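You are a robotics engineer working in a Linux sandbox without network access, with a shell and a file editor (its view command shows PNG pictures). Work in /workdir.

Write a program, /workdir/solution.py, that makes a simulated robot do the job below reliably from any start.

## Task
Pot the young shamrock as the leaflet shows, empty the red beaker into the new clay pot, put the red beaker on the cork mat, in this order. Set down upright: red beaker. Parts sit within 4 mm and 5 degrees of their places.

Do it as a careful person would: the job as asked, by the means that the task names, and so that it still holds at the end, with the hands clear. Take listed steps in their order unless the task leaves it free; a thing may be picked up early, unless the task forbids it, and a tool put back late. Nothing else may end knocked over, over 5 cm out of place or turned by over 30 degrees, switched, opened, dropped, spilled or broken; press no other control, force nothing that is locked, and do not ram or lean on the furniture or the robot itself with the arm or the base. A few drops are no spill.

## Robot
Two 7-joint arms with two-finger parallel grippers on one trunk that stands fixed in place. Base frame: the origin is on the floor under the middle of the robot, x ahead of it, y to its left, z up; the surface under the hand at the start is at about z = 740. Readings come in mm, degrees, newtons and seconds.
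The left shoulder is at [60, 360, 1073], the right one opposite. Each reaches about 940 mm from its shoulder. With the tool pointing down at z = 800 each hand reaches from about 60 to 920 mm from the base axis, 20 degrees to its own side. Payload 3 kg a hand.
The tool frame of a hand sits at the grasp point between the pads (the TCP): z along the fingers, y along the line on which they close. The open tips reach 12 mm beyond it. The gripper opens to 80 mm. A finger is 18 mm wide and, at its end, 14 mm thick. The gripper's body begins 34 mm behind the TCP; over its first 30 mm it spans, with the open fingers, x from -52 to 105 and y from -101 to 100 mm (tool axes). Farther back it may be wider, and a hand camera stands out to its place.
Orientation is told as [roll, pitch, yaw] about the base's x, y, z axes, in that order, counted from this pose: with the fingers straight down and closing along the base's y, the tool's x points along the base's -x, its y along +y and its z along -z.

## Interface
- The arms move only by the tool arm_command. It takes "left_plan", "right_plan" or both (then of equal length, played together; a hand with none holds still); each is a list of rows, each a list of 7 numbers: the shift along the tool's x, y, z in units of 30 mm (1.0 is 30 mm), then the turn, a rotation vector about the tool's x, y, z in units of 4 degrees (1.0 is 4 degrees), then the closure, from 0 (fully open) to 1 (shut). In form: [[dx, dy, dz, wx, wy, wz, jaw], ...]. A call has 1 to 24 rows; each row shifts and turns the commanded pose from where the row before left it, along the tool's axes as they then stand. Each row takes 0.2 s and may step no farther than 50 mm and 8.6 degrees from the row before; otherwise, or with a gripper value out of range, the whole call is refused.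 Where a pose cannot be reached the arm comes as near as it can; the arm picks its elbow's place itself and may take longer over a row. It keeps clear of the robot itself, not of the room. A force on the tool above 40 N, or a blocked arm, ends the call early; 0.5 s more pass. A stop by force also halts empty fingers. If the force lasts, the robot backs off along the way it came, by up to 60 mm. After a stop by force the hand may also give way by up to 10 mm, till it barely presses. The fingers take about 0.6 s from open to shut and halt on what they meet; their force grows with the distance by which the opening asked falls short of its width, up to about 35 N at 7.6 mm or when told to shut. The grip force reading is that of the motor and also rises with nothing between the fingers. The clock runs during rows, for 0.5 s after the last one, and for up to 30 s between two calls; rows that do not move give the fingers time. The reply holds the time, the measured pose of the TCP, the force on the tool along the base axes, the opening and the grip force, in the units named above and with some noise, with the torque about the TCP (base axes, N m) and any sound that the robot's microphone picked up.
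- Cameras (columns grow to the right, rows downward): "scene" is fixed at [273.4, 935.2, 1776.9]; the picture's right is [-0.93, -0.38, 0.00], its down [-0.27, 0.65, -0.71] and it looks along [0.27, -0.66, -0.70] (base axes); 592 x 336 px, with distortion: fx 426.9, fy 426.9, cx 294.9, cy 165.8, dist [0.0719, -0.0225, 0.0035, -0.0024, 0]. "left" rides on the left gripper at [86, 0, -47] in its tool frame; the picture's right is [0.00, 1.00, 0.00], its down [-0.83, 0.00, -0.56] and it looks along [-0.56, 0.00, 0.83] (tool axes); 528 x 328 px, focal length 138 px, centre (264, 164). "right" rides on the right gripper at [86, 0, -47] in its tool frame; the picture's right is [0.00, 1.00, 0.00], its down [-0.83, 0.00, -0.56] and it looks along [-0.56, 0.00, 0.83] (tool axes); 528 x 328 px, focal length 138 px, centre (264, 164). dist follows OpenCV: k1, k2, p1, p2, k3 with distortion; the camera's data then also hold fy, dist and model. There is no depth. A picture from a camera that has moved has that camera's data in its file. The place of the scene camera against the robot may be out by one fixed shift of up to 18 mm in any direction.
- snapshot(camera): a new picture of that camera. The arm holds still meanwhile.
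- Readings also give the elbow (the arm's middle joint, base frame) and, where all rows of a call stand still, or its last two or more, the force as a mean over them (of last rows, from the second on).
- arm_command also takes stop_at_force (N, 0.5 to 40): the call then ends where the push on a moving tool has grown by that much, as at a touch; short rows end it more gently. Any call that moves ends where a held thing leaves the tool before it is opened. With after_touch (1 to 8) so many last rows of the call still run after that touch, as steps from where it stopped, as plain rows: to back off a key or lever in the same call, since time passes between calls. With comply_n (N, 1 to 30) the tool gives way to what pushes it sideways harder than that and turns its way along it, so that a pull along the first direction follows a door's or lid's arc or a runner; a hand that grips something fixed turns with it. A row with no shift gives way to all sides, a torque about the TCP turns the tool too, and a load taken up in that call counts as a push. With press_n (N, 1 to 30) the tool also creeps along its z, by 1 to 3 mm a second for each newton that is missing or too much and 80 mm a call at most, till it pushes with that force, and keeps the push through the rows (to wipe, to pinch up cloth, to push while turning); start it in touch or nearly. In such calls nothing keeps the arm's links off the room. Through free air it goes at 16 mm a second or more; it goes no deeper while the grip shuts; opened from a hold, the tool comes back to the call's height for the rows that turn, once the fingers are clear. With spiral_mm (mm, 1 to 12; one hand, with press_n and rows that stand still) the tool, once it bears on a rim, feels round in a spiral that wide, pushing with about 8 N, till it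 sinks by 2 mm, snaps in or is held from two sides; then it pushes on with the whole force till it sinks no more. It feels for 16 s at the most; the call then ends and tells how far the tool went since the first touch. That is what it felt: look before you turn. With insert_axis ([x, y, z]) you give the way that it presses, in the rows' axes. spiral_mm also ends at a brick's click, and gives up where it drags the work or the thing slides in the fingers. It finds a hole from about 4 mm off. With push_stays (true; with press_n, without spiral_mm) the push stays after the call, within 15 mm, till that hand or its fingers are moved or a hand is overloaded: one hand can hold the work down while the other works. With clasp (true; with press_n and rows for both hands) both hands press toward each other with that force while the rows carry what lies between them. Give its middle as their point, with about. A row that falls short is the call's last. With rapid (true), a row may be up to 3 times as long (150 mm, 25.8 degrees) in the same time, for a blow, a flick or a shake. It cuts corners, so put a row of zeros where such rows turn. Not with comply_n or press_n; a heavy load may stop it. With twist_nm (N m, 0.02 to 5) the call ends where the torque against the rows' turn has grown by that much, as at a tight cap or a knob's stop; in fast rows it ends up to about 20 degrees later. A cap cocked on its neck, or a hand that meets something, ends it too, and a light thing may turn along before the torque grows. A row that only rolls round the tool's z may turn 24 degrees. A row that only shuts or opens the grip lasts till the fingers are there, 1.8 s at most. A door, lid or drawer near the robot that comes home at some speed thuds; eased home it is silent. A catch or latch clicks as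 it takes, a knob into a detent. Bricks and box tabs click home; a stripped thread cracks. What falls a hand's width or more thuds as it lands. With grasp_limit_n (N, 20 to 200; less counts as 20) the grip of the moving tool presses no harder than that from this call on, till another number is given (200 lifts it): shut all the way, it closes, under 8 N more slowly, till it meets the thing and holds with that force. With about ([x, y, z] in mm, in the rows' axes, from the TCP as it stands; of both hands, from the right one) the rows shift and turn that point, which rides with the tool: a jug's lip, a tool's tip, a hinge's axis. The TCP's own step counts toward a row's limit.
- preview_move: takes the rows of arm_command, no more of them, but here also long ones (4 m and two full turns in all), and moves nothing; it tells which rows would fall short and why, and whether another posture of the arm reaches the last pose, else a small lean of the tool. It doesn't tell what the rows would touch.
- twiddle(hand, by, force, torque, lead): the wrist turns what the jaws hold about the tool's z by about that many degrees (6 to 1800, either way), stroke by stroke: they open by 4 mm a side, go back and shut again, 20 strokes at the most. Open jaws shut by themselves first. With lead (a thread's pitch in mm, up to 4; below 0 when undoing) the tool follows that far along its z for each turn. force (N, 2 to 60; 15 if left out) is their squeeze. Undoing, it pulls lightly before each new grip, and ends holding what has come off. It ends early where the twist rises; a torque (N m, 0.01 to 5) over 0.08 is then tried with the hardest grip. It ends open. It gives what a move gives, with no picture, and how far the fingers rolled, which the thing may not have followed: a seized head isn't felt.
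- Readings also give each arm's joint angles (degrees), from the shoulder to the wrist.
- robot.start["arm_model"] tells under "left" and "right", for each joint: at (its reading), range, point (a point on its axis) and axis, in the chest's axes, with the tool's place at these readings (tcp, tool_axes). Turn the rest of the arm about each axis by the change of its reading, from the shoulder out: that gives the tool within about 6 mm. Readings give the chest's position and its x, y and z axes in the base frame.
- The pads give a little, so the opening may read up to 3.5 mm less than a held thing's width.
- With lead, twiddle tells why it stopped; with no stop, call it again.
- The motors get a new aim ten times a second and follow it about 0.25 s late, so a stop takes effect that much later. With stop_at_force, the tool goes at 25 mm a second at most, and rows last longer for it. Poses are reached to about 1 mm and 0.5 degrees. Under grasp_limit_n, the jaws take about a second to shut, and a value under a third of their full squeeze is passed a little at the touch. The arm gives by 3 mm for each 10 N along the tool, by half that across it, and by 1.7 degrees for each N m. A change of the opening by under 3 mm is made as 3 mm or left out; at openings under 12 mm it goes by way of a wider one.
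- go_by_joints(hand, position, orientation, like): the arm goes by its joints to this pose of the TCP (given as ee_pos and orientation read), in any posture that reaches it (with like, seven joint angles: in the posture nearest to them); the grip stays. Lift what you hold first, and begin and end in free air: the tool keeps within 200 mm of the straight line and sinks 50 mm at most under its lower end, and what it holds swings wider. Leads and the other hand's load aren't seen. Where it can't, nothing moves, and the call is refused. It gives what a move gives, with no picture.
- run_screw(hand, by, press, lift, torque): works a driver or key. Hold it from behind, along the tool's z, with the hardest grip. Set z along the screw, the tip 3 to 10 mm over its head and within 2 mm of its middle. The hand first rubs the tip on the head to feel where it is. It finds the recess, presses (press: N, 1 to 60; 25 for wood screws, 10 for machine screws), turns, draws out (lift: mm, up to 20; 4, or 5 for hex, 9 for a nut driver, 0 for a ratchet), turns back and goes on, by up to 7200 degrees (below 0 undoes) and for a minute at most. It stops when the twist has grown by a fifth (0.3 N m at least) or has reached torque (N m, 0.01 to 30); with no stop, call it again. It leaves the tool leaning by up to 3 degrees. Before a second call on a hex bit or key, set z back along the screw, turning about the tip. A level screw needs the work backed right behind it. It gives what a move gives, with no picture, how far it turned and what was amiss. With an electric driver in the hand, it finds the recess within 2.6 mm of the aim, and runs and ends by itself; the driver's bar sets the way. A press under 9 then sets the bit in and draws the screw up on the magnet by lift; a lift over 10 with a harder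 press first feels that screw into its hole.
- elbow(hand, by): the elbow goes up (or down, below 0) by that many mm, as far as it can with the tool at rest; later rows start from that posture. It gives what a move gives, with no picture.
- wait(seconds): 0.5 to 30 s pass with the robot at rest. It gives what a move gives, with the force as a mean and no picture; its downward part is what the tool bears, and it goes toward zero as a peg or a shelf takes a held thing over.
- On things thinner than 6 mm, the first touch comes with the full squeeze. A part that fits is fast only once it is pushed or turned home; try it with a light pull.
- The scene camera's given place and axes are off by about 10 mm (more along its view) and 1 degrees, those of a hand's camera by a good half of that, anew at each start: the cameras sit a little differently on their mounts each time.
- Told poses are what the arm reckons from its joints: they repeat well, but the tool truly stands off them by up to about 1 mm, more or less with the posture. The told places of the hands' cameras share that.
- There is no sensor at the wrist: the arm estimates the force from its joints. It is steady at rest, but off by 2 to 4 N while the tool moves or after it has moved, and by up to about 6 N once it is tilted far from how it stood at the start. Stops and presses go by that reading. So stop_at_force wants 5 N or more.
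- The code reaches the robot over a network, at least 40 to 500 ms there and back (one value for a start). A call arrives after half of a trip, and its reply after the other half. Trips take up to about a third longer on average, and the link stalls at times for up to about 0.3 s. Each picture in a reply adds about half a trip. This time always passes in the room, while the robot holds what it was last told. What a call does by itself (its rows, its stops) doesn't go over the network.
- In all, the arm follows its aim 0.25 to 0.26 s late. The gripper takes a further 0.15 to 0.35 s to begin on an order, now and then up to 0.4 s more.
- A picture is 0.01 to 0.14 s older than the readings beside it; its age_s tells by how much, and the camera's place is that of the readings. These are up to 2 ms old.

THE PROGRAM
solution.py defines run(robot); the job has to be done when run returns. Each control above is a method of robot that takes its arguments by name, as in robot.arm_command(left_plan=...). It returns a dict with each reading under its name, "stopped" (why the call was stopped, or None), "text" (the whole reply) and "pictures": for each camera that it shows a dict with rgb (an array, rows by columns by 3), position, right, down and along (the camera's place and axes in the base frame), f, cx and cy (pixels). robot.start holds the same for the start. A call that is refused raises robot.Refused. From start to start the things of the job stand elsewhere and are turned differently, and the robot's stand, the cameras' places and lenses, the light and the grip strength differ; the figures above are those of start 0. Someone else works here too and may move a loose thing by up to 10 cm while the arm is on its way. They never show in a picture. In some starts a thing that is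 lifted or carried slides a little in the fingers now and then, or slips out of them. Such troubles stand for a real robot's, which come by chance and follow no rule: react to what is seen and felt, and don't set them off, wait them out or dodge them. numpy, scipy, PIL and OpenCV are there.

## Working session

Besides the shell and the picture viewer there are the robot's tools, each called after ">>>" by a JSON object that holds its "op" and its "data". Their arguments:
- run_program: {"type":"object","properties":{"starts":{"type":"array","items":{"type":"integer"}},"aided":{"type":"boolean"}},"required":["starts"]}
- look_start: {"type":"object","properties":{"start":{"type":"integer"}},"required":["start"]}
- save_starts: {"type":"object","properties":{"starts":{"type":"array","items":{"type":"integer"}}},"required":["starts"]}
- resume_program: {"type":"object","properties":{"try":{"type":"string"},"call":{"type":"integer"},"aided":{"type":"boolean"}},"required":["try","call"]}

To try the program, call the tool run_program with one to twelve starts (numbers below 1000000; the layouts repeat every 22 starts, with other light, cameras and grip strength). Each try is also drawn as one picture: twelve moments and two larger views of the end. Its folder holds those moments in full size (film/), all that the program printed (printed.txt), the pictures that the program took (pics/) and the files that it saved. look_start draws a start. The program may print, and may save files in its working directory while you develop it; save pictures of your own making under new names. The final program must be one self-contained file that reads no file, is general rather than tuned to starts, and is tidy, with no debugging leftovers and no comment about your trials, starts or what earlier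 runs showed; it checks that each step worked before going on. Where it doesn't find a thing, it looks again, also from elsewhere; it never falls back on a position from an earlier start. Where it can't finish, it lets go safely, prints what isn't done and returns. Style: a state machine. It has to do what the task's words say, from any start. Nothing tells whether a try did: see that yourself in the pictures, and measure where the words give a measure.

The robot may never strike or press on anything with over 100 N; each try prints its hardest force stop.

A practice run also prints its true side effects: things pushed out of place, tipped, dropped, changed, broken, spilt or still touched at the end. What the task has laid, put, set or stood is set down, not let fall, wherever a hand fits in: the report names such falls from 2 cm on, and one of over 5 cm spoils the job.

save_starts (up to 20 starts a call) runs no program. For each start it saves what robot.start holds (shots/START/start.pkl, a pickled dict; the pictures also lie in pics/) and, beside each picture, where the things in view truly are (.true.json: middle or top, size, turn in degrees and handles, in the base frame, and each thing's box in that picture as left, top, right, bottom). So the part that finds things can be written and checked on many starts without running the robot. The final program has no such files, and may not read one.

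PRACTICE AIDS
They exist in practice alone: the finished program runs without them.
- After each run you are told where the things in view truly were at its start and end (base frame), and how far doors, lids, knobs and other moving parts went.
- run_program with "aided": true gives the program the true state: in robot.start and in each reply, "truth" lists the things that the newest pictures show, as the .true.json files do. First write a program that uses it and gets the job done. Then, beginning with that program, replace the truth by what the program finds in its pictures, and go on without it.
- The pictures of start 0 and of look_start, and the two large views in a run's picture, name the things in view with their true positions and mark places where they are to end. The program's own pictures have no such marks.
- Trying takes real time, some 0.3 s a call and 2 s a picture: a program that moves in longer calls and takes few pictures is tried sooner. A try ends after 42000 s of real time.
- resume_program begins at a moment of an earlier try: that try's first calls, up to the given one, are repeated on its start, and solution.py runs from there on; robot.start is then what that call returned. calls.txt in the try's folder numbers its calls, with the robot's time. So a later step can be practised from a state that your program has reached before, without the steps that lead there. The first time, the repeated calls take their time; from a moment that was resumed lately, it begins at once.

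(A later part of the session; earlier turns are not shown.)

```bash
cd /workdir && cat src/40_planner.py
```

```text
# ------------------------------------------------------------------------------------------------------- grips

# A way to take a thing: the tool's pose in the thing's frame, and how much it is disliked.
Grip = namedtuple("Grip", "tool cost")

# How a thing is handled: its grips, the jaws' opening before the grip, on the thing and after it, the squeeze,
# how far above its seat it may be let go where the hand fits no deeper, and its play in the tool's axes.
Handling = namedtuple("Handling", "grips gap widths release squeeze drop play")


def wall_grips(point, azimuth, lean, depth, sways=(0,)):
    """One finger on each side of a wall that faces an azimuth; the fingers lean inward and may sway along it."""
    return [Grip(backed(frame(point, leaning(azimuth + 180, lean) @ turning(UP * side) @ turning((0, sway, 0))),
                        abs(sway) / 7 - depth), abs(sway) / 20) for side in (90, -90) for sway in sways]


def disc_grips(height):
    return [Grip(backed(frame(UP * (height - 4), leaning(0, lean, camera_up)), 10), lean / 6)
            for lean in (0, 7, 14, 22, 30) for camera_up in (False, True)]


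def tuft_grip(azimuth, radius, aside, height, skew, lean, cost):
    """A pinch on one tuft of leaves: the root ball is too soft to be gripped."""
    place = radius * heading(azimuth) + aside * heading(azimuth + 90) + UP * height
    return Grip(frame(place, leaning(azimuth + 180 + skew, lean)), cost)


HANDLING = {
    "stand": Handling([grip for azimuth in (0, 90, 180)
                       for grip in wall_grips(RECESS + 77.7 * heading(azimuth) + UP * 21, azimuth, 0, 0, (0, 20, -20))],
                      50, (17, 24), 44, 200, 0, (6, 1, 4, 3, 6, 2)),
    "saucer": Handling(wall_grips((68.7, 0, 26.4), 0, 27, 2), 22, (2.5, 9), 14, 200, 20, (6, 0.7, 4, 5, 8, 2)),
    "pot": Handling(wall_grips((67.5, 0, 86), 0, 7, 5), 34, (4.5, 12), 24, 200, 0, (6, 0.7, 4, 4, 8, 2)),
    "drainage disc": Handling(disc_grips(12), 78, (51, 58), 62, 20, 46, (2, 0.3, 1, 0.1, 0.3, 0)),
    "coir disc": Handling(disc_grips(13), 78, (51, 58), 62, 20, 46, (2, 0.3, 1, 0.1, 0.3, 0)),
    "shamrock": Handling([tuft_grip(17, 13, -1.5, 104, -11, 22, 0), tuft_grip(17, 13, -1.5, 104, -11, 29, 0.3),
                          tuft_grip(165, 12, 2, 110, -4, 23, 2), tuft_grip(165, 12, 2, 110, -4, 29, 2.3),
                          tuft_grip(235, 13.5, 0, 105, -13, 13, 6), tuft_grip(306, 14, -6, 107, -13, 15, 10),
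                          tuft_grip(306, 14, -6, 107, -13, 24, 12), tuft_grip(91, 8, 0, 109, -18, 15, 16)],
                         80, (28, 41), 50, 20, 0, (2, 2, 2, 6, 6, 6)),
    "label": Handling([Grip(frame(UP * height, leaning(90, lean)), cost)
                       for lean, height, cost in ((20, 38, 0), (28, 38, 1), (35, 38, 2), (13, 42, 1.5), (7, 47, 3))],
                      72, (52, 58), 68, 200, 0, (3, 0.5, 3, 0.5, 6, 1)),
    "beaker": Handling([Grip(backed(frame(UP * 58, leaning(0, 86, True)), 2), 0)],
                       80, (49, 58), 80, 200, 0, (6, 0.5, 2, 1, 8, 1)),
}
ROUND = ("saucer", "pot", "drainage disc", "coir disc", "beaker")

# The pour: at each tilt of the beaker, how far its lip is from the pot's axis and above the pot's foot.
POUR = ((0, 100, 250), (30, 90, 226), (60, 74, 172), (85, 62, 116), (100, 59, 104), (116, 58, 104), (128, 58, 115),
        (140, 59, 126), (146, 60, 130))
LIP = np.array([29.0, 0.0, 140.0])


def spins(pose):
    return np.array([pose @ upright(yaw=yaw) for yaw in range(0, 360, 15)])


def placings(name, pose):
    """The goals of setting a thing down. A goal is a sequence of the thing's poses."""
    return (spins(pose) if name in ROUND + ("shamrock",) else pose[None])[:, None]


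def pourings(pot):
    """The goals of pouring from any side; the hand is on either side of the beaker, and turned off the leaves."""
    return np.array([[around @ upright(-radius, 0, height, -15 * np.sign(side)) @ frame(axes=turning((0, tilt, 0)))
                      @ upright(*-LIP, side) for tilt, radius, height in POUR]
                     for around in spins(pot) for side in (90, -90, 60, -60)])


# ---------------------------------------------------------------------------------------------------- planning

STANDOFF = 45.0

Transfer = namedtuple("Transfer", "cost arm name start grip joints goals")
Delivery = namedtuple("Delivery", "path goal")


def densified(poses, step=25.0, turn=10.0):
    dense = [poses[0]]
    for first, second in zip(poses, poses[1:]):
        count = int(max(np.divide(apart(first, second), (step, turn)))) + 1
        dense += [blend(first, second, share / count) for share in range(1, count + 1)]
    return np.array(dense)


def aloft(tool):
    """A tool pose, raised until the hand passes over everything on the table."""
    return shifted(tool, UP * max(0.0, TABLE + 350 - 100 * tool[2, 2] ** 2 - tool[2, 3]))


def assess(arm, tools, riders, world, margin):
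    """The cost of each sequence of tool poses, infinite if it is out of reach or too tight, and its first posture."""
    count, length = tools.shape[:2]
    gaps = world.clearance(tools.reshape(-1, 4, 4), riders).reshape(count, length).min(axis=1)
    costs, joints = np.full(count, np.inf), np.zeros((count, 7))
    free = (gaps >= margin) & (np.linalg.norm(place_of(tools) - arm.chain.shoulder, axis=-1).max(axis=1) < 1000)
    if free.any():
        postures, strain = arm.chain.solve(tools[free].reshape(-1, 4, 4))
        strain[arm.chain.clearance(postures, world) < 4] = np.inf
        costs[free] = strain.reshape(-1, length).max(axis=1) + 20 / (gaps[free] + 5)
        joints[free] = postures[::length]
    return costs, joints


def passable(arm, joints, tools, world):
    """The last posture on a way through tool poses; None if the arm cannot follow it or would touch something."""
    postures, strain = arm.chain.trace(joints, densified(tools))
    return postures[-1] if np.isfinite(strain) and arm.chain.clearance(postures, world).min() > 3 else None


def assess_picks(arm, name, starts, grip, world):
    tools = starts @ grip
    before = backed(tools, STANDOFF)
    keys = np.stack([tools, before, shifted(before, UP * 60), np.array([aloft(tool) for tool in before])], axis=1)
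    return assess(arm, keys, gripper_points(HANDLING[name].gap), world.without(name), 2.0)


def assess_goals(arm, name, goals, grip, world):
    """The cost and first posture of each goal, and the goals raised to where the hand fits."""
    handling, world = HANDLING[name], world.without(name)
    riders = gripper_points(handling.release)
    if goals.shape[1] > 1:
        riders = np.vstack([gripper_points(handling.widths[1]), apply(inverse(grip), SHAPES[name].skin)])
        return (*assess(arm, goals[:, ::2] @ grip, riders, world, 2.0), goals)
    goals, tight = goals.copy(), np.ones(len(goals), bool)
    for _ in range(handling.drop // 2):
        tight[tight] = world.clearance(goals[tight, 0] @ grip, riders, 3.0) < 1.5
        if not tight.any():
            break
        goals[tight, 0, 2, 3] += 2
    tools = goals[:, 0] @ grip
    return (*assess(arm, np.stack([tools, backed(tools, STANDOFF)], axis=1), riders, world, 1.5), goals)


def carry_path(name, start, end, turn, grip, world):
    """Poses of a thing from start to end, turning it about the vertical and passing low over what is in the way."""
    count = int(max(np.linalg.norm(place_of(end - start)[:2]) / 25, abs(turn) / 10)) + 2
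    track = np.array([frame(place_of(start) + share * place_of(end - start) * (1, 1, 0),
                            turning(UP * turn * (share - 1)) @ end[:3, :3]) for share in np.linspace(0, 1, count)])
    riders = np.vstack([SHAPES[name].skin, apply(grip, gripper_points(HANDLING[name].widths[1]))])
    track[:, 2, 3] = min(start[2, 3], end[2, 3])
    track[[0, -1], 2, 3] = start[2, 3], end[2, 3]
    tight = np.ones(count, bool)
    while tight.any():
        tight[tight] = world.clearance(track[tight], riders) < 22
        track[tight, 2, 3] += 8
    heights = maximum_filter1d(track[:, 2, 3], 5)
    track[:, 2, 3] = np.minimum(np.maximum.accumulate(heights), np.maximum.accumulate(heights[::-1])[::-1])
    return track


def deliver(arm, joints, name, start, goal, grip, world):
    """The way on which an arm takes a held thing from its pose to just above a goal; None if there is none."""
    world = world.without(name)
    turn = wrapped(yaw_of(goal[0]) - yaw_of(start))
    for turn in [turn, turn - 360 * np.sign(turn)][:1 + (abs(turn) > 90)]:
        path = carry_path(name, start, goal[0], turn, grip, world)
        if passable(arm, joints, np.concatenate([[start], path, goal]) @ grip, world) is not None:
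            return Delivery(path, goal)
    return None


def posture_change(first, second):
    return np.abs(first - second) @ (0.3, 0.3, 1.0, 0.3, 1.5, 0.5, 0.5)


def plan_delivery(arm, name, start, goals, world):
    """The best way to one of the goals for the thing that an arm holds."""
    grip = inverse(start) @ arm.pose
    costs, joints, goals = assess_goals(arm, name, goals, grip, world)
    costs += posture_change(joints, arm.joints) + np.linalg.norm(place_of(goals[:, 0] - start), axis=1) / 100
    ways = (deliver(arm, arm.joints, name, start, goals[k], grip, world)
            for k in np.argsort(costs)[:12] if np.isfinite(costs[k]))
    return next(filter(None, ways), None)


def plan_transfer(arms, name, goals, world):
    """The best arm and grip to take a thing to one of the goals; None if there is none."""
    starts = spins(world[name]) if name in ROUND else world[name][None]
    options = []
    for arm, grip in product(arms, HANDLING[name].grips):
        pick_costs, picks = assess_picks(arm, name, starts, grip.tool, world)
        if np.isfinite(pick_costs).any():
            goal_costs, places, raised_goals = assess_goals(arm, name, goals, grip.tool, world)
            costs = grip.cost + pick_costs[:, None] + goal_costs + posture_change(picks[:, None], places)
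            options += [(Transfer(costs[i, j], arm, name, starts[i], grip.tool, picks[i], goals), raised_goals[j])
                        for i, j in zip(*np.nonzero(np.isfinite(costs)))]
    for transfer, goal in sorted(options, key=lambda option: option[0].cost)[:25]:
        arm, tool = transfer.arm, transfer.start @ transfer.grip
        before = backed(tool, STANDOFF)
        if (passable(arm, transfer.joints, [tool, before, aloft(before)], world.without(name)) is not None
                and deliver(arm, transfer.joints, name, transfer.start, goal, transfer.grip, world)):
            return transfer
    return None


def free_spots(name, world, ground):
    """Places on the known ground where a thing can be put aside, and the room round it there."""
    spots = raised(grid_of(TABLE_REGION, 20.0), TABLE).reshape(-1, 3)
    spots = spots[[cv2.pointPolygonTest(ground, tuple(spot[:2]), True) > 0.7 * SHAPES[name].radius for spot in spots]]
    room = np.min([world.without(name).distance(spots + UP * z, 180.0, table=False) for z in (3, 80)], axis=0)
    room -= SHAPES[name].radius
    return spots[room > 14], room[room > 14]


def spread_spots(arms, name, world, ground, central):
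    """A few free spots, well apart: the roomy and near ones first, and if asked those that both arms reach."""
    spots, room = free_spots(name, world, ground)
    reaches = [np.linalg.norm((spots - arm.chain.shoulder)[:, :2], axis=1) for arm in arms]
    reach = np.max(reaches, axis=0) if central else np.min(reaches, axis=0) + 30
    costs = np.maximum(reach, 730) / 30 + 100 / room + np.linalg.norm(spots - place_of(world[name]), axis=1) / 300
    for _ in range(8):
        if np.isfinite(costs).any():
            spot = spots[costs.argmin()]
            costs[np.linalg.norm(spots - spot, axis=1) < 55] = np.inf
            yield spot


def pickable(arms, name, world):
    starts = spins(world[name]) if name in ROUND else world[name][None]
    return any(np.isfinite(assess_picks(arm, name, starts, grip.tool, world)[0]).any()
               for arm, grip in product(arms, HANDLING[name].grips))


def plan_detour(arms, name, goals, world, ground, other, limit):
    """Put the thing itself, or another one that is in its way, aside, so that the transfer costs less than a limit."""
    if not pickable(arms, other, world):
        return None
    for spot in spread_spots(arms, other, world, ground, other == name):
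        options = []
        for yaw in range(0, 360, 60) if other == name == "shamrock" else [0]:
            aside = upright(*spot, yaw)
            second = plan_transfer(arms, name, goals, world.moved(other, aside))
            if second and second.cost < limit:
                any_turn = other in ROUND or other != name
                options.append((second.cost, placings(other, aside) if any_turn else aside[None, None]))
        for _, asides in sorted(options, key=lambda option: option[0]):
            first = plan_transfer(arms, other, asides, world)
            if first:
                return first
    return None


def plan_step(arms, name, goals, world, ground, loose):
    """The next transfer toward taking a thing to a goal; it may put a loose thing, or this one, aside first."""
    direct = plan_transfer(arms, name, goals, world)
    if direct and direct.cost < 15:
        return direct
    limit = direct.cost - 6 if direct else np.inf
    for other in loose:
        freed = other != name and plan_transfer(arms, name, goals, world.without(other))
        detour = freed and freed.cost < limit and plan_detour(arms, name, goals, world, ground, other, limit)
        if detour:
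            return detour
    return (name in loose and plan_detour(arms, name, goals, world, ground, name, limit)) or direct


def assembled(world, stand):
    return World({**world, "stand": stand, **{name: stand @ seat for name, seat in SEATS.items()}})


def workable(arms, world, stand):
    """Whether the label can be put in, and the soil poured, with the stand in this pose."""
    done = assembled(world, stand).without("beaker")
    if min(np.linalg.norm((place_of(done["pot"]) - arm.chain.shoulder)[:2]) for arm in arms) > 840:
        return False
    label = plan_transfer(arms, "label", done["label"][None, None], done.moved("label", world["label"]))
    return label and label.cost < 15 and any(np.isfinite(assess_goals(
        arm, "beaker", pourings(done["pot"]), HANDLING["beaker"].grips[0].tool, done)[0]).any() for arm in arms)


def plan_stand(arms, world, ground):
    """The smallest move of the stand that makes it workable; None if there is none."""
    moves = [(distance / 42 + abs(turn) / 26 + 3 * (distance > 42 or abs(turn) > 26), distance * heading(azimuth), turn)
             for distance in (0, 21, 42, 70, 100, 140) for azimuth in range(0, 360 if distance else 1, 30)
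             for turn in (0, 13, -13, 26, -26, 50, -50, 90, -90, 135, -135, 180)]
    skin = SHAPES["stand"].skin
    for _, shift, turn in sorted(moves, key=lambda move: move[0]):
        stand = shifted(world["stand"], shift) @ upright(yaw=turn)
        if (min(cv2.pointPolygonTest(ground, tuple(p[:2]), True) for p in apply(stand, skin[::7])) > -15
                and world.without("stand").clearance(stand[None], skin, table=False)[0] > 10
                and workable(arms, world, stand)):
            transfer = plan_transfer(arms, "stand", stand[None, None], world)
            if transfer:
                return transfer
    return None


def plan_view(arm, eye, target, world):
    """The easiest tool pose that has the camera at the eye with the target well in view, and its posture."""
    axes = [leaning(azimuth, lean) for azimuth in range(0, 360, 20) for lean in (-28, -14, 0, 14)]
    tools = np.array([frame(eye - a @ LENS, a) for a in axes if (a @ GAZE) @ unit(target - eye) > 0.925])
    costs, joints = assess(arm, tools[:, None], gripper_points(80), world, 12.0)
    best = np.argmin(costs + posture_change(joints, arm.joints))
    return (tools[best], joints[best]) if np.isfinite(costs[best]) else None


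def plan_peek(arm, name, start, target, side, world):
    """The way to a pose from which the camera of a loaded hand sees the target past one side of the load."""
    grip = inverse(start) @ arm.pose
    goals = []
    for axes in (spins(start) @ grip)[:, :3, :3]:
        eye = target - 380 * unit(axes @ (GAZE + (0, 0.9 * side, 0)) - 0.3 * UP)
        goals.append([frame(eye - axes @ LENS, axes) @ inverse(grip)])
    return plan_delivery(arm, name, start, np.array(goals), world)
```

```bash
cd /workdir && cat src/50_job.py
```

```text
# --------------------------------------------------------------------------------------------------------- job

# The steps in their order, each with the thing that it is aimed at.
BEARERS = {"saucer": "stand", "pot": "saucer", "drainage disc": "pot", "coir disc": "pot", "shamrock": "pot",
           "label": "stand", "soil": "pot", "beaker": "mat"}

# Where the left camera surveys the table from, with the hand's azimuth and lean; the right one mirrors it.
SURVEY = (((570, 330, 1080), 0, -8), ((700, 400, 1050), -80, -15), ((600, 60, 1080), -15, -15),
          ((720, -10, 1040), 75, -10), ((550, 200, 1010), -25, 12))
PARKED = (430.0, 480.0, 1120.0)
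LANDMARKS = ("saucer", "pot", "beaker", "stand", "mat")
TALL = ("saucer", "pot", "shamrock", "label", "beaker")
TOUCH = 7.0


class Stuck(Exception):
    """The job cannot go on."""


class Job:
    """The state machine. Each state is a method that returns the next state."""

    def __init__(self, robot):
        self.robot, self.readings = robot, dict(robot.start)
        self.arms = [Arm(robot, side, self.readings) for side in ("left", "right")]
        self.cameras = {arm: Camera() for arm in self.arms}
        self.world, self.ground, self.doubted = World(), None, set()
        self.todo, self.flaws, self.tries = list(BEARERS), [], dict.fromkeys(BEARERS, 0)
        self.arm = self.name = self.transfer = self.asides = self.held = self.delivery = None

    def run(self):
        state = self.survey
        try:
            while state:
                state = state()
        except (Stuck, self.robot.Refused) as reason:
            print("Stopped:", reason)
            self.give_up()
        for arm in self.arms:
            self.park(arm)
        for line in self.flaws + [step + ": not done" for step in self.todo]:
            print(line)

    # States

    def survey(self):
        """Look over the table with both hands, calibrate their cameras and find every thing."""
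        views = self.sweep()
        for camera in self.cameras.values():
            camera.white = learn_white([view for view in views if view.camera is camera])
        for name in LANDMARKS:
            self.world[name] = search(name, views, self.world, margin=12)[0]
        fit(views, self.world, dict.fromkeys(LANDMARKS, RESTING), (8, 6, 4, 3, 2, 1.5), tuple(self.cameras.values()))
        missing = [name for name in [*SEARCHES, "drainage disc"] if not self.find(name, views)]
        for name in missing:
            self.world.pop(name, None)
        for name in missing:
            if name != "leaflet" and not self.seek(name):
                raise Stuck("cannot find the " + name)
        turns = [self.world["stand"] @ upright(yaw=yaw) for yaw in (0, 180)]
        self.world["stand"] = max(turns, key=lambda pose: darkness(views, self.world, apply(pose, SLOT[None])))
        self.ground = cv2.convexHull(np.vstack([apply(pose, SHAPES[name].skin)[:, :2]
                                                for name, pose in self.world.items()]).astype(np.float32))
        if not self.examine("shamrock"):
            self.doubted.add("shamrock")
        return self.locate

    def locate(self):
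        """Find again whatever is not where it was thought to be."""
        for name in sorted(self.doubted):
            if not self.seek(name):
                raise Stuck("cannot find the " + name)
        self.doubted.clear()
        return self.choose

    def choose(self):
        """Plan the next transfer: the next step itself, or one that makes room for it."""
        if not self.todo:
            return None
        step = self.todo[0]
        self.tries[step] += 1
        if self.tries[step] > 10:
            raise Stuck("too many tries at the " + step)
        goals = self.goals()
        if step == "saucer" and not workable(self.arms, self.world, self.world["stand"]):
            self.transfer = plan_stand(self.arms, self.world, self.ground)
        else:
            loose = [name for name in reversed(self.todo) if name not in ("soil", "label")]
            self.transfer = plan_step(self.arms, step.replace("soil", "beaker"), goals, self.world, self.ground, loose)
        if not self.transfer:
            raise Stuck("no way to handle the " + step)
        self.arm, self.name = self.transfer.arm, self.transfer.name
        self.asides = None if self.transfer.goals is goals else self.transfer.goals
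        self.world[self.name] = self.transfer.start
        return self.approach

    def approach(self):
        """Bring the open jaws round the thing by stages, looking at each whether it is still there."""
        arm, name, grip = self.arm, self.name, self.transfer.grip
        before, opening = backed(grip, STANDOFF), HANDLING[name].gap
        rise = max(0.0, SHAPES[name].height + 12 - apply(before, gripper_points(opening))[:, 2].min())
        stages = densified([shifted(before, UP * rise), before, grip][int(rise < 5):], step=30)
        if not self.travel(arm, self.world[name] @ stages[0], self.transfer.joints, opening):
            return self.recover
        for stage in [*stages[1:], grip]:
            view = self.look(arm)
            self.watch(view)
            if (self.doubted or not self.confirm(name, view)
                    or not arm.follow([self.world[name] @ stage], step=10, stop_at_force=TOUCH)):
                return self.recover
        return self.grasp

    def grasp(self):
        """Close the jaws and lift; their opening and the camera tell whether the thing is held."""
        arm, handling = self.arm, HANDLING[self.name]
        arm.set_jaws(0, grasp_limit_n=handling.squeeze)
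        if not handling.widths[0] < arm.opening < handling.widths[1]:
            return self.recover
        self.held = inverse(arm.pose) @ self.world[self.name]
        if arm.follow([shifted(arm.pose, UP * 24)], step=8) and self.weigh_up(self.look(arm)):
            return self.carry
        return self.recover

    def carry(self):
        """Take the thing to just above its goal, and correct that by sight until both agree."""
        arm, name = self.arm, self.name
        for looks in range(5):
            start = arm.pose @ self.held
            self.delivery = plan_delivery(arm, name, start, self.goals() if self.asides is None else self.asides,
                                          self.world)
            if not self.delivery:
                return self.divert
            if not arm.follow(self.delivery.path @ inverse(self.held), step=25, turn=5):
                return self.recover
            distance, angle = apart(start, shifted(self.delivery.path[-1], UP * (start - self.delivery.path[-1])[2, 3]))
            if looks and distance < 2.5 and angle < 2:
                break
            view = self.look(arm)
            if not self.weigh_up(view):
                return self.recover
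            hidden = name == "beaker" and not looks
            if self.asides is None and (hidden or not self.confirm(BEARERS[self.todo[0]], view)):
                base = "mat" if self.todo[0] == "beaker" else "stand"
                if not self.seek(base):
                    self.doubted.add(base)
                    return self.divert
                if name == "saucer" and not workable(self.arms, self.world, self.world["stand"]):
                    return self.divert
        return self.pour if len(self.delivery.goal) > 1 else self.set_down

    def divert(self):
        """The goal cannot be reached with this grip: head for a free spot."""
        if self.asides is not None and len(self.asides) > 24:
            raise Stuck("nowhere to put the " + self.name)
        self.asides = self.free_places()
        return self.carry

    def pour(self):
        """Tip the beaker slowly with its lip between the leaves and the rim, and right it again."""
        arm, tools = self.arm, self.delivery.goal @ inverse(self.held)
        emptied = arm.follow(tools[:4], step=15, turn=4) and arm.follow(tools[4:], step=5, turn=1)
        if emptied:
            self.robot.wait(seconds=1.0)
            self.todo.pop(0)
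        reached = np.argmin([apart(arm.pose, tool)[1] for tool in tools])
        if arm.follow(tools[reached::-1], step=15, turn=5) and self.weigh_up(self.look(arm)):
            return self.carry
        return self.recover

    def set_down(self):
        """Lower the thing until it rests, let go and draw back."""
        arm, name, handling = self.arm, self.name, HANDLING[self.name]
        goal = self.delivery.goal[0]
        tool = goal @ inverse(self.held)
        overshoot = 0.0 if handling.drop and self.asides is None or name == "shamrock" else 1.5
        arm.follow([shifted(tool, UP * -overshoot)], step=5, stop_at_force=TOUCH)
        if name == "label" and (arm.pose - tool)[2, 3] > 3:
            arm.command([[0.0] * 6 + [arm.closure]], press_n=8, spiral_mm=4,
                        insert_axis=(-arm.pose[2, :3]).tolist())
        if arm.opening < handling.widths[0]:
            return self.recover
        if (arm.pose - tool)[2, 3] > 4 and self.tries[self.todo[0]] < 8:
            self.tries[self.todo[0]] += 1
            arm.follow([shifted(arm.pose, UP * 20)], step=10)
            return self.carry
        self.world[name] = shifted(goal, UP * ((TABLE if self.asides is not None else self.seat()[2, 3]) - goal[2, 3]))
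        self.release()
        return self.check

    def check(self):
        """Measure where the thing has come to rest; the step is done if that is its place."""
        name = self.name
        if not self.examine(name, *([] if self.asides is not None else ["mat" if name == "beaker" else "stand"])):
            self.doubted.add(name)
        elif self.asides is None:
            miss = np.linalg.norm(place_of(self.world[name] - self.seat()))
            last = name.endswith("disc") or self.tries[name] > 5
            if miss < (15 if name == "beaker" else 4 if last or name == "saucer" else 2.5):
                self.todo.pop(0)
            elif last:
                self.flaws.append("%s: %.0f mm off its place" % (self.todo.pop(0), miss))
        return self.locate

    def recover(self):
        """The thing has been moved, missed or lost, or something is in the way: draw back and look again."""
        if self.held is not None:
            self.world[self.name] = upright(*place_of(self.arm.pose @ self.held)[:2], TABLE)
        self.let_go()
        self.doubted.add(self.name)
        return self.locate

    # What the states share: goals

    def seat(self):
        """The place of the thing of the present step; the stack is kept to the middle of what is already in it."""
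        step = self.todo[0]
        if step not in SEATS:
            return shifted(self.world["mat"], UP * SHAPES["mat"].height)
        seat = self.world["stand"] @ SEATS[step]
        centres = [place_of(seat)] + [place_of(self.world[part]) for part in self.placed() if step != "label"]
        return shifted(seat, ((np.min(centres, axis=0) + np.max(centres, axis=0)) / 2 - place_of(seat)) * (1, 1, 0))

    def placed(self):
        return [part for part in SEATS if part not in self.todo]

    def goals(self):
        return pourings(self.world["pot"]) if self.todo[0] == "soil" else placings(self.todo[0], self.seat())

    def free_places(self):
        """The goals of putting the held thing aside."""
        world = self.world.moved(self.name, self.arm.pose @ self.held)
        return np.concatenate([spins(frame(spot))[:, None]
                               for spot in spread_spots([self.arm], self.name, world, self.ground, False)])

    # Looking

    def look(self, arm):
        picture = self.robot.snapshot(camera=arm.side)["pictures"][arm.side]
        load = World({self.name: arm.pose @ self.held} if self.held is not None and arm is self.arm else {})
        return View(picture, self.cameras[arm], arm.pose, arm.opening, load)

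    def sweep(self):
        """Pictures of the whole table."""
        views = []
        for arm in self.arms:
            for eye, azimuth, lean in SURVEY:
                axes = leaning(azimuth * arm.outward, lean)
                tool = frame(np.multiply(eye, (1, arm.outward, 1)) - axes @ LENS, axes)
                self.travel(arm, tool, arm.chain.solve(tool[None])[0][0])
                views.append(self.look(arm))
        return views

    def look_from(self, eye, target):
        """A picture from a given place, as a list that is empty if no hand gets there."""
        for arm in sorted(self.arms, key=lambda arm: (arm is not self.arm, -arm.outward * target[1])):
            choice = plan_view(arm, eye, target, self.world)
            if choice and self.travel(arm, *choice):
                return [self.look(arm)]
        return []

    def find(self, name, views, region=TABLE_REGION):
        """Search the views for a thing on the table. True if it is found."""
        if name == "drainage disc":
            result = fit_holes(views, region, TABLE)
            found = result.support > 0.65
        else:
            pose, score = search(name, views, self.world, ((840, 1200), region[1]) if name == "leaflet" else region)
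            pose = shifted(pose, UP * 7 * (name == "label"))
            result = fit(views, self.world.moved(name, pose), {name: RESTING}, (6, 4, 3, 2, 1.5))[name]
            found = score > 0.3 and (result.support > SURE or name in ("shamrock", "leaflet"))
        if found:
            self.note(name, result.pose)
        return found

    def note(self, name, pose):
        """Enter a thing's new pose, and take along what belongs to it."""
        if name == "stand" and name in self.world:
            pose = pose @ upright(yaw=180 * (abs(wrapped(yaw_of(pose) - yaw_of(self.world[name]))) > 90))
        stack = ["stand"] + self.placed()
        if name in stack and name in self.world:
            change = pose @ inverse(self.world[name])
            self.world.update({part: change @ self.world[part] for part in stack})
        if name == "label" and (name not in self.world or apart(self.world[name], self.world["block"])[0] < 10):
            self.world["block"] = shifted(pose, UP * -7)
        self.world[name] = pose

    def confirm(self, name, view):
        """False if a view shows that a thing is not where it is thought to be; else its pose is refined."""
        result = measure(name, view, self.world.without(*view.load))
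        if result.count < FEW:
            return True
        sure = result.support > (0.7 if name == "stand" else SURE)
        if sure:
            self.note(name, result.pose)
        return sure

    def watch(self, view):
        """Doubt the tall things on the table that a view shows to be gone."""
        for name in set(TALL) - set(self.placed()) - {self.name}:
            if np.linalg.norm(place_of(self.world[name]) - view.eye) < 400:
                result = measure(name, view, self.world)
                if result.count >= FEW and result.support < GONE:
                    self.doubted.add(name)

    def examine(self, name, *bearers):
        """Measure a thing, and those that bear it, from close above. True if it is about where it was thought."""
        foot = place_of(self.world[name])
        eye = foot + UP * (FOLIAGE_EYE if name == "shamrock" else SHAPES[name].height + 190)
        for view in self.look_from(eye - 130 * self.world[name][:3, 1] * (name == "label"), foot):
            self.watch(view)
            self.doubted.update(bearer for bearer in bearers if not self.confirm(bearer, view))
            result = (fit_foliage(view, self.world[name]) if name == "shamrock"
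                      else measure(name, view, self.world, RESTING))
            if result.support > SURE:
                self.note(name, result.pose)
                return True
        return False

    def seek(self, name):
        """Look for a thing round its last place, then all over the table. True if it is found."""
        def found(views, region):
            return views and self.find(name, views, region) and (name != "shamrock" or self.examine(name))

        if name in self.world:
            views = []
            for side in (1, -1):
                views += self.look_round(place_of(self.world[name]), side)
                result = measure(name, views[-1], self.world) if views and name != "shamrock" else None
                if result and result.count >= FEW and result.support > 0.75:
                    self.note(name, result.pose)
                    return True
            if found(views, surroundings(self.world[name], 240)):
                return True
        return self.held is None and found(self.sweep(), TABLE_REGION)

    def look_round(self, target, side):
        """A picture of a place from one side, as a list that is empty if no hand gets there."""
        if self.held is None:
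            return self.look_from(target + (-130, 70 * side, 320), target)
        arm = self.arm
        delivery = plan_peek(arm, self.name, arm.pose @ self.held, target, side, self.world)
        return [self.look(arm)] if delivery and arm.follow(delivery.path @ inverse(self.held)) else []

    def weigh_up(self, view):
        """Measure how the thing sits in the hand. False if it is not there."""
        name, handling = self.name, HANDLING[self.name]
        if self.arm.opening < handling.widths[0] - 2:
            return False
        result = fit([view], view.load, {name: handling.play}, (14, 9, 6, 4, 2, 1.5), about=view.tool)[name]
        if result.support > (GONE if name == "shamrock" else SURE):
            hanging = upright(*place_of(result.pose), yaw_of(view.load[name]))
            self.held = inverse(view.tool) @ (hanging if name == "shamrock" else result.pose)
        return True

    # Moving

    def travel(self, arm, tool, joints, opening=80):
        """Take an empty hand to a pose, straight if that is free and else from above. True if it got there."""
        for other in self.arms:
            if other is not arm:
                self.park(other)
        self.arm, arm.closure = arm, 1 - opening / 80
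        way = densified([arm.pose, tool])
        posture = passable(arm, arm.joints, way, self.world)
        if (posture is None or posture_change(posture, joints) > 0.8
                or self.world.clearance(way, gripper_points(80), 40.0).min() < 25):
            high = aloft(tool)
            arm.follow([aloft(arm.pose)])
            posture = passable(arm, joints, [tool, high], World())
            if posture is None or not arm.swing(high, posture):
                return False
            return arm.follow([shifted(tool, UP * min(90, (high - tool)[2, 3]))]) and arm.follow(
                [tool], step=8, stop_at_force=TOUCH)
        return arm.follow([tool], step=45, turn=8)

    def park(self, arm):
        tool = frame(np.multiply(PARKED, (1, arm.outward, 1)), POINTING_DOWN)
        if apart(arm.pose, tool)[0] > 20:
            arm.follow([aloft(arm.pose)])
            arm.swing(tool, arm.chain.solve(tool[None])[0][0])

    def release(self):
        """Open the jaws, only just at first so that they do not fling the thing, and draw back."""
        arm, handling = self.arm, HANDLING[self.name]
        if arm.closure == 1:
            arm.set_jaws(min(arm.opening + 2.6, handling.release))
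            arm.set_jaws(handling.release)
        if self.name == "shamrock":
            arm.set_jaws(80)
        self.held = None
        arm.follow([backed(arm.pose, STANDOFF)], step=10)

    def let_go(self):
        """Lower whatever is still held until it rests, open the jaws and draw back."""
        if self.held is not None and self.arm.opening > HANDLING[self.name].widths[0] - 2:
            height = (self.arm.pose @ self.held)[2, 3] - TABLE
            self.arm.follow([shifted(self.arm.pose, UP * -height)], step=5, stop_at_force=TOUCH)
        self.release()

    def give_up(self):
        """Put whatever is still held down on a free spot."""
        if self.held is not None:
            load = self.arm.pose @ self.held
            delivery = plan_delivery(self.arm, self.name, load, self.free_places(), self.world)
            if delivery:
                self.arm.follow(delivery.path @ inverse(self.held))
            self.let_go()


def run(robot):
    Job(robot).run()
```

```bash
cd /workdir && cat debug_tail.py && cat lg.sh && cat show.py && cat ed.py && cat /tmp/f1.py && cat /tmp/e1.py && cat bundle.py | head -80 && ls runs | tail -20
```

```text
import pickle as _pk, traceback as _tb, time as _time
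_NAMES={'wooden pot stand':'stand','yellow name label':'label','glazed saucer':'saucer','new clay pot':'pot','drainage disc':'drainage disc','coir disc':'coir disc','young shamrock':'shamrock','red beaker':'beaker','cork mat':'mat','little label block':'block','leaflet':'leaflet'}
class _Spy:
    def __init__(s,r):
        s.r=r; s.start=r.start; s.Refused=r.Refused; s.T={}; s.t=0; s.job=None; s.f=open('log.txt','w'); s.n=0; s.views=0; s.take(r.start,'start',{})
    def log(s,*a): print('%5.1f #%d'%(s.t,s.n),*a,file=s.f,flush=True)
    def take(s,rep,what,kw):
        s.t=rep.get('time_s',s.t); j=s.job
        if rep.get('stopped'): s.log('   STOP',what,str(rep['stopped'])[:90])
        txt=rep.get('text','')
        for line in txt.split('\n'):
            if any(w in line.lower() for w in ('sound','heard','short','spiral','felt')): s.log('   TEXT',line[:160])
        for t in rep.get('truth') or []:
            k=_NAMES.get(t['name'])
            if not k or 'centre' not in t: continue
            o=s.T.get(k); s.T[k]=t
            if o and j and not (j.name==k and j.arm and j.arm.closure==1):
                d=np.subtract(t['centre'],o['centre'])
                if np.linalg.norm(d[:2])>2.5: s.log('   MOVED',k,o['centre'],d,'yaw',t['yaw']-o['yaw'],'tilt',t['tilt'],what,'tcp',np.round(place_of(j.arm.pose)-o['centre']) if j.arm else '', '->',np.round(np.subtract(rep.get(j.arm.side+'_ee_pos',(0,0,0)),o['centre'])) if j.arm else '')
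    def __getattr__(s,n):
        f=getattr(s.r,n)
        def g(**k):
            s.n+=1
            try: rep=f(**k)
            except s.Refused as e: s.log('   REFUSED',n,str(e)[:150]); raise
            s.take(rep,n,k); return rep
        return g
    def err(s,k,P):
        t=s.T.get(k)
        if not t or P is None: return '?'
        h={'shamrock':23,'leaflet':0}.get(k,SHAPES[k].height/2); d=apply(P,UP[None]*h)[0]-t['centre']
        per={'stand':360,'mat':90,'label':360,'shamrock':360}.get(k)
        return 'e(%.1f,%.1f,%.1f'%tuple(d)+(' y%.0f'%((yaw_of(P)-t['yaw']+per/2)%per-per/2) if per else '')+(' t%.0f/%d'%(tilt_of(P),t['tilt']) if t['tilt'] or tilt_of(P)>.5 else '')+')'
    def miss(s,k):
        if k not in s.T or 'stand' not in s.T: return ''
        b=s.T['mat' if k=='beaker' else 'stand']; t=s.T[k]; P=upright(*b['centre'][:2],740,b['yaw'])@SEATS.get(k,np.eye(4))
        return 'TRUEMISS (%.1f,%.1f) z%d tilt%d'%(*((t['centre']-place_of(P))@P[:3,:3])[:2],t['foot_top_z'][0],t['tilt'])
def run(robot):
    S=_Spy(robot); job=S.job=Job(S); G=globals(); last={}
    def wrapf(n):
        f=G[n]
        def g(*a,**k):
            r=f(*a,**k); last[n]=r; return r
        G[n]=g
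    for n in ('fit','fit_foliage','search','measure','fit_holes'): wrapf(n)
    def F(k,w='measure'):
        r=last.get('fit',{}).get(k) if w=='fit' else last.get(w); return 's%.2f/%d %s'%(r.support,r.count,S.err(k,r.pose)) if r else ''
    def wrap(n,after):
        f=getattr(job,n)
        def g(*a,**k):
            t0=_time.process_time(); r=f(*a,**k); m=after(r,*a)
            if m is not None: S.log(n,m,'(%.0fs cpu)'%(_time.process_time()-t0) if n=='choose' else '')
            return r
        g.__name__=n; setattr(job,n,g)
    def looked(v,arm):
        S.views+=1
        if SAVE: _pk.dump(dict(rgb=v.rgb.astype(np.uint8),told=v.told,f=v.focal,c=v.centre,tool=v.tool,opening=v.opening,load=dict(v.load),mount=v.camera.mount,white=v.camera.white,side=arm.side,world=dict(job.world),truth=dict(S.T)),open('v%03d.pkl'%S.views,'wb'))
    wrap('look',looked)
    nm=lambda r:getattr(r,'__name__',r)
    wrap('survey',lambda r:' '.join(k[:4]+S.err(k,p) for k,p in job.world.items() if k!='leaflet')+' mounts %s'%[np.round(place_of(c.mount),1).tolist() for c in job.cameras.values()])
    wrap('choose',lambda r:r and '== %s: %s %s grip%d cost%.0f %s'%(job.todo[0],job.name,job.arm.side,[np.allclose(g.tool,job.transfer.grip) for g in HANDLING[job.name].grips].index(True),job.transfer.cost,'' if job.asides is None else 'ASIDE %s'%np.round(place_of(job.asides[0,0]))))
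    for n in ('approach','carry','divert','pour','recover'): wrap(n,lambda r:'-> '+nm(r) if nm(r) in('recover','divert','choose') else None)
    def slid():
        t=S.T.get(job.name); n=inverse(job.transfer.grip); h={'shamrock':23}.get(job.name,SHAPES[job.name].height/2)
        return np.round(apply(inverse(job.arm.pose),np.array([t['centre']]))[0]-apply(n,UP[None]*h)[0],1) if t else ''
    wrap('grasp',lambda r:'open %.1f -> %s intool %s'%(job.arm.opening,nm(r),slid()))
    wrap('set_down',lambda r:'-> %s goal z%.0f %s'%(nm(r),job.delivery.goal[0,2,3],S.miss(job.name)))
    wrap('check',lambda r:'%s %s todo %d %s'%(job.name,S.miss(job.name),len(job.todo),job.flaws or ''))
    wrap('confirm',lambda r,k,v:'v%d %s %s %s'%(S.views,k,r,F(k)))
    wrap('weigh_up',lambda r,v:'v%d %s o%.1f prior%s %s'%(S.views,r,v.opening,S.err(job.name,v.load[job.name]),F(job.name,'fit')))
    wrap('examine',lambda r,k,*a:'v%d %s %s '%(S.views,k,r)+('%.2f %s'%(last['fit_foliage'].support,S.err(k,last['fit_foliage'].pose)) if k=='shamrock' and 'fit_foliage' in last else F(k)))
    wrap('find',lambda r,k,*a:None if r and job.ground is None else 'v%d %s %s %.2f %s'%(S.views,k,r,last['search'][1],F(k,'fit_holes' if k[0]=='d' else 'fit')))
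    wrap('seek',lambda r,k:'v%d %s %s %s'%(S.views,k,bool(r),S.err(k,job.world.get(k))))
    wrap('watch',lambda r,v:'v%d doubted %s'%(S.views,job.doubted) if job.doubted else None)
    wrap('travel',lambda r,*a:None if r else 'FAILED')
    HOOK(job,S)
    try: job.run()
    except Exception: S.log(_tb.format_exc()); print(_tb.format_exc()[-300:])
    S.log('END todo',job.todo,job.flaws,' '.join(k[:4]+' '+S.miss(k)[9:] for k in list(SEATS)+['beaker']))
SAVE=True
def HOOK(job,S): pass
#!/bin/bash
# lg.sh runprefix : condensed logs
for d in /workdir/runs/$1*; do echo "### $(basename $d)"; grep -v -E "${2:-confirm .* True|weigh_up v[0-9]+ True|examine .* True|STOP arm_command stopped in row .*changed by as much|set_down -> check|grasp open .* carry}" $d/log.txt | sed 's/^ *[0-9.]* //; s/TRUEMISS //; s/ (.s cpu)//; s/  */ /g' | cut -c1-${3:-150}; done
# show.py run  v1:name[,name] v2:... -> tmp/a.png
import sys,glob,pickle; sys.path.insert(0,'/workdir')
for m in sorted(glob.glob('/workdir/src/*.py')): exec(open(m).read())
from tools import up,save,sheet
def vload(run,i):
    d=pickle.load(open(glob.glob('/workdir/runs/%s*/v%03d.pkl'%(run,int(i)))[0],'rb')); c=Camera(); c.mount=d['mount']; c.white=d['white']
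    T=d['told']; v=View(dict(rgb=d['rgb'],position=T[:3,3],right=T[:3,0],down=T[:3,1],along=T[:3,2],f=d['f'],cx=d['c'][0]+.5,cy=d['c'][1]+.5),c,d['tool'],d['opening'],World(d['load']))
    v.world=World(d['world']); v.world.update(v.load); v.truth=d['truth']; v.side=d['side']; return v
def overlay(v,W,names,k=2,crop=None):
    im=up(np.clip((v.rgb/255)**.75*255,0,255).astype(np.uint8),k).copy(); allu=[]
    for n in names:
        X,u,N=v.outline(n,W[n],W if n not in v.load else v.load); s,ok=v.edges(n,u,N,1.5); allu.append(v.project(apply(W[n],SHAPES[n].skin)))
        for p,o,t in zip(u,ok,s): cv2.circle(im,tuple(np.rint((p+.5)*k-.5).astype(int).tolist()),0 if k<3 else 1,(0,255,0) if o and abs(t)<.9 else (255,0,255),-1)
    if crop and allu:
        c=np.clip(np.median(allu[0],axis=0),crop,(528-crop,328-crop)).astype(int); im=im[(c[1]-crop)*k:(c[1]+crop)*k,(c[0]-crop)*k:(c[0]+crop)*k]
    return np.ascontiguousarray(im[::-1,::-1])
ALIAS={k[:4]:k for k in SHAPES}
if __name__=='__main__':
    ims=[]; k=1; crop=None; cols=3
    for a in sys.argv[1:]:
        if a.startswith('k='): k=int(a[2:])
        elif a.startswith('crop='): crop=int(a[5:])
        elif a.startswith('cols='): cols=int(a[5:])
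        elif '_' in a: run=a
        else:
            i,_,n=a.partition(':'); v=vload(run,i); ims.append(overlay(v,v.world,[ALIAS[x] for x in n.split(',') if x],k,crop))
    save('/workdir/tmp/a.png',sheet(ims,min(cols,len(ims))))
def sub(f,*pairs):
    p='/workdir/'+f; s=open(p).read()
    for a,b in zip(pairs[::2],pairs[1::2]):
        assert s.count(a)==1,(s.count(a),a[:80]); s=s.replace(a,b)
    open(p,'w').write(s)
def method(f,name,new):
    import re
    p='/workdir/'+f; s=open(p).read()
    m=list(re.finditer(r'^( *)def %s\(.*?(?=^\1(?:def |@|# |class |[A-Z_]+ = )|^\S|\Z)'%name,s,re.S|re.M)); assert len(m)==1,(name,len(m))
    old=m[0].group(0); tail=old[len(old.rstrip('\n')):]
    open(p,'w').write(s[:m[0].start()]+(new.strip('\n')+tail if new else '')+s[m[0].end():])
exec(open('/tmp/e1.py').read().split("if __name__=='__main__':\n    V=")[0])
V=calibrated(); n='shamrock'; out=[]
for v in V:
    if n in v.W and v.i>10 and not v.load and np.linalg.norm((v.eye-place_of(v.W[n]))[:2])<20 and 225<v.eye[2]-v.W[n][2,3]<255: v.maps={}; out.append(v)
pickle.dump([(v.rgb.astype(np.uint8),v.told,v.focal,v.centre,v.camera.mount,v.camera.white,v.tool,shifted(v.W[n],-v.camera.off*0),v.run,v.i) for v in out],open('/workdir/tmp/tops.pkl','wb')); print(len(out))
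ims=[]
for v in out[:3]+out[-3:]:
    g=apply(v.W[n],raised(grid_of([(-65,65)]*2,.5),80).reshape(-1,3)).reshape(260,260,3); px=v.project(g).astype(np.float32)
    ims.append(np.vstack([np.clip((np.maximum(cv2.remap(v.rgb,px,None,cv2.INTER_CUBIC),0)/255)**.75*255,0,255).astype(np.uint8),np.repeat(cv2.remap(v.likeness('leaves')*255,px,None,cv2.INTER_LINEAR)[...,None],3,2).astype(np.uint8)]))
save('/workdir/tmp/a.png',np.hstack(ims))
exec(open('/workdir/bundle.py').read().split("if __name__=='__main__'")[0])
def calibrated(names=RUNS):
    M,val=pickle.load(open('/workdir/tmp/bundle.pkl','rb')); out=[]
    for r in names:
        V,cams=loadrun(r)
        for s,c in cams.items(): c.mount,c.off=M[r,s]
        for v in V:
            for n in NM:
                if n in v.W:
                    key=(v.run,n,tuple(v.truth[n]['centre']),v.truth[n]['yaw'])+((v.i,) if n in v.load else ())
                    v.W[n]=shifted(v.W[n],np.array([val.get(key+(a,),0) for a in range(3)])-v.camera.off)
        out+=V
    return out
def evalfit(V,n,maxd=260):
    rng=np.random.default_rng(0); G={}
    for v in V:
        if n not in v.W or n in v.load or v.truth[n]['tilt']>1 or v.i<=10: continue
        P=v.W[n]; top=place_of(P)+UP*SHAPES[n].height; d=v.eye-top
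        if np.linalg.norm(d)>maxd: continue
        W=v.W.moved(n,shifted(P,rng.normal(0,1.5,3)*(1,1,0))); 
        if len(v.outline(n,P,W)[0])<40: continue
        r=fit([v],W,{n:NUDGED},(6,4,2,1.5))[n]; v.maps={}
        k=('seated' if P[2,3]>744 else 'table','top' if np.linalg.norm(d[:2])<25 else 'load' if v.load else 'near' if np.linalg.norm(d)<140 else 'far')
        G.setdefault(k,[]).append((np.linalg.norm(place_of(r.pose-P)),r.support,v.run[2:3]+v.run[9:],v.i))
    for k,a in sorted(G.items()):
        e=np.array([x[0] for x in a]); print(n,k,len(a),'rms %.2f'%np.sqrt(np.mean(e**2)),'sup min %.2f med %.2f'%(min(x[1] for x in a),np.median([x[1] for x in a])),[('%.1f'%x[0],)+x[2:] for x in sorted(a)[-3:]])
if __name__=='__main__':
    V=calibrated()
    for n in sys.argv[1:] or NM: evalfit(V,n)
exec(open('/workdir/ev.py').read())
import scipy.sparse as sp, scipy.sparse.linalg as spl
NM=['stand','mat','saucer','pot','beaker','drainage disc','coir disc','label','shamrock']
ZS={'stand':[740],'mat':[740],'saucer':[740,746],'pot':[740,751.5],'beaker':[740,745.6],'drainage disc':[740,759],'coir disc':[740,771],'label':[747],'shamrock':[740,784]}
def tworld(v):
    W=World()
    for k,t in v.truth.items():
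        if k=='leaflet': continue
        z=t['centre'][2]-{'shamrock':23,'drainage disc':5.7,'coir disc':6.5}.get(k,SHAPES[k].height/2)
        if k not in v.load:
            for zz in ZS.get(k,[740]):
                if abs(z-zz)<1.6: z=zz
        W[k]=upright(*t['centre'][:2],z,t['yaw'])
    return W
BIAS={'start3':{'left':(-.7,.9,-.63),'right':(.2,.8,1.15)},'start4':{'left':(-.58,.91,-.58),'right':(0,.54,.96)},'start7':{'left':(.48,-1.11,-.56),'right':(-.14,-.8,1.16)}}
def loadrun(run):
    fs=sorted(glob.glob('/workdir/runs/%s/v*.pkl'%run)); ref={}; V=[]; cams={}
    for f in fs[::-1]:
        v=vload(run,int(f[-7:-4])); v.i=int(f[-7:-4]); v.run=run
        v.camera=cams.setdefault(v.side,v.camera)
        if run[:3]=='038': b=BIAS[run[4:]][v.side]; v.tool=shifted(v.tool,-np.array(b)); v.told=shifted(v.told,-np.array(b))
        V.append(v)
    V=V[::-1]
    for v in V[:10]: v.truth={**V[10].truth,**v.truth}
    for v in V: v.W=tworld(v)
    for c in cams.values(): c.survey=c.mount.copy(); c.off=np.zeros(3)
    return V,cams
def shape_basis(n,P):
    # returns dict param -> displacement (N,3) in the thing's frame
    out={}
    if isinstance(SHAPES[n],Turned):
        circ={'saucer':[(63.6,0),(71.6,26.2)],'pot':[(46.3,0),(65.5,68.6),(68.7,68.6),(70.5,85.4)],'beaker':[(25,0),(29,139.7)],'drainage disc':[(28,0),(28,11)],'coir disc':[(28,0),(28,12)],'shamrock':[(22,0),(27.5,46)]}[n]
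        rad=unit(P*(1,1,0)); r=np.hypot(P[:,0],P[:,1])
        for a in range(0,len(circ),2):
            m=np.ones(len(P)) if len(circ)==2 else ((r>67.2)==(a==2))*1.0
            s=np.clip((P[:,2]-circ[a][1])/(circ[a+1][1]-circ[a][1]),0,1)
            for k,w in ((a,1-s),(a+1,s)):
                out['r%d'%k]=rad*(w*m)[:,None]
                if k: out['z%d'%k]=UP*(w*m)[:,None]
    else:
        h=SHAPES[n].hulls[0]; ext=h.max(0)
        out['x']=P*(1,0,0)/ext[0]; out['y']=P*(0,1,0)/ext[1]; out['z']=P*(0,0,1)/ext[2]
    return out
def bundle(runs,shapes=True,names=NM,reaches=(3,2,1.5),verbose=True):
    idx={}; prior=[]
    def col(key,s):
        if key not in idx: idx[key]=len(prior); prior.append(s)
        return idx[key]
    val={}
    for reach in reaches:
        R=[];C=[];D=[];E=[];Wt=[];meta=[];n0=0
        for V,cams in runs:
            for v in V:
                for n in names:
                    if n not in v.W or v.truth[n]['tilt']>(7 if n=='shamrock' else 1): continue
                    C0=UP*23*(n=='shamrock'); ts=max(.7,v.truth[n]['tilt'])
                    key=(v.run,n,tuple(v.truth[n]['centre']),v.truth[n]['yaw'])+((v.i,) if n in v.load else ())
                    sig=[.35,.35,.35 if n in v.load else .02,ts if n in v.load else .01,ts if n in v.load else .01,.3]
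                    d=np.array([val.get(key+(a,),0) for a in range(6)])
                    P=shifted(v.W[n],d[:3]-v.camera.off)@frame(C0,turning(d[3:]))@frame(-C0)
                    if np.linalg.norm(place_of(P)-v.eye)>420: continue
                    X,u,N=v.outline(n,P,v.W)
                    if len(X)<8: continue
                    Y=apply(P,X); zoom=np.maximum(1,v.focal/np.linalg.norm(Y-v.eye,axis=1))
                    s,ok=v.edges(n,u,N,reach*np.median(zoom))
                    if n=='shamrock': ok&=(X[:,2]<44)&(n in v.load)
                    if ok.sum()<8: continue
                    X,u,N,Y,s,zoom=[a[ok][::2] for a in (X,u,N,Y,s,zoom)]; T=v.told@v.camera.mount
                    G=np.column_stack([np.sum((v.project(Y+.1*e)-u)*N,1)/.1 for e in np.eye(3)]); L=(Y-T[:3,3])@T[:3,:3]; Gl=G@T[:3,:3]
                    cols={}
                    for a in range(3):
                        cols[key+(a,),sig[a]]=G[:,a]; cols[key+(a+3,),sig[a+3]]=np.cross(X-C0,G@P[:3,:3])[:,a]*np.pi/180
                        cols[(v.run,v.side,'m',a),8]=-Gl[:,a]; cols[(v.run,v.side,'m',a+3),1]=-np.cross(L,Gl)[:,a]*np.pi/180
                        cols[(v.run,v.side,'off',a),.3]=-G[:,a]
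                        cols[(v.run,v.i,'j',a),.3]=-G[:,a]
                    e=-s.copy()
                    if shapes:
                        for k,B in shape_basis(n,X).items(): cols[('shape',n,k),2]=np.sum(B*(G@P[:3,:3]),1)
                        pass
                    for (k,sg),c in cols.items():
035_start119
035_start120
035_start123
035_start127
035_start128
036_start3
036_start4
037_start2
037_start3
037_start4
037_start7
038_start3
038_start4
038_start7
039_start3
040_start3
041_start2
041_start3
041_start4
041_start7
```

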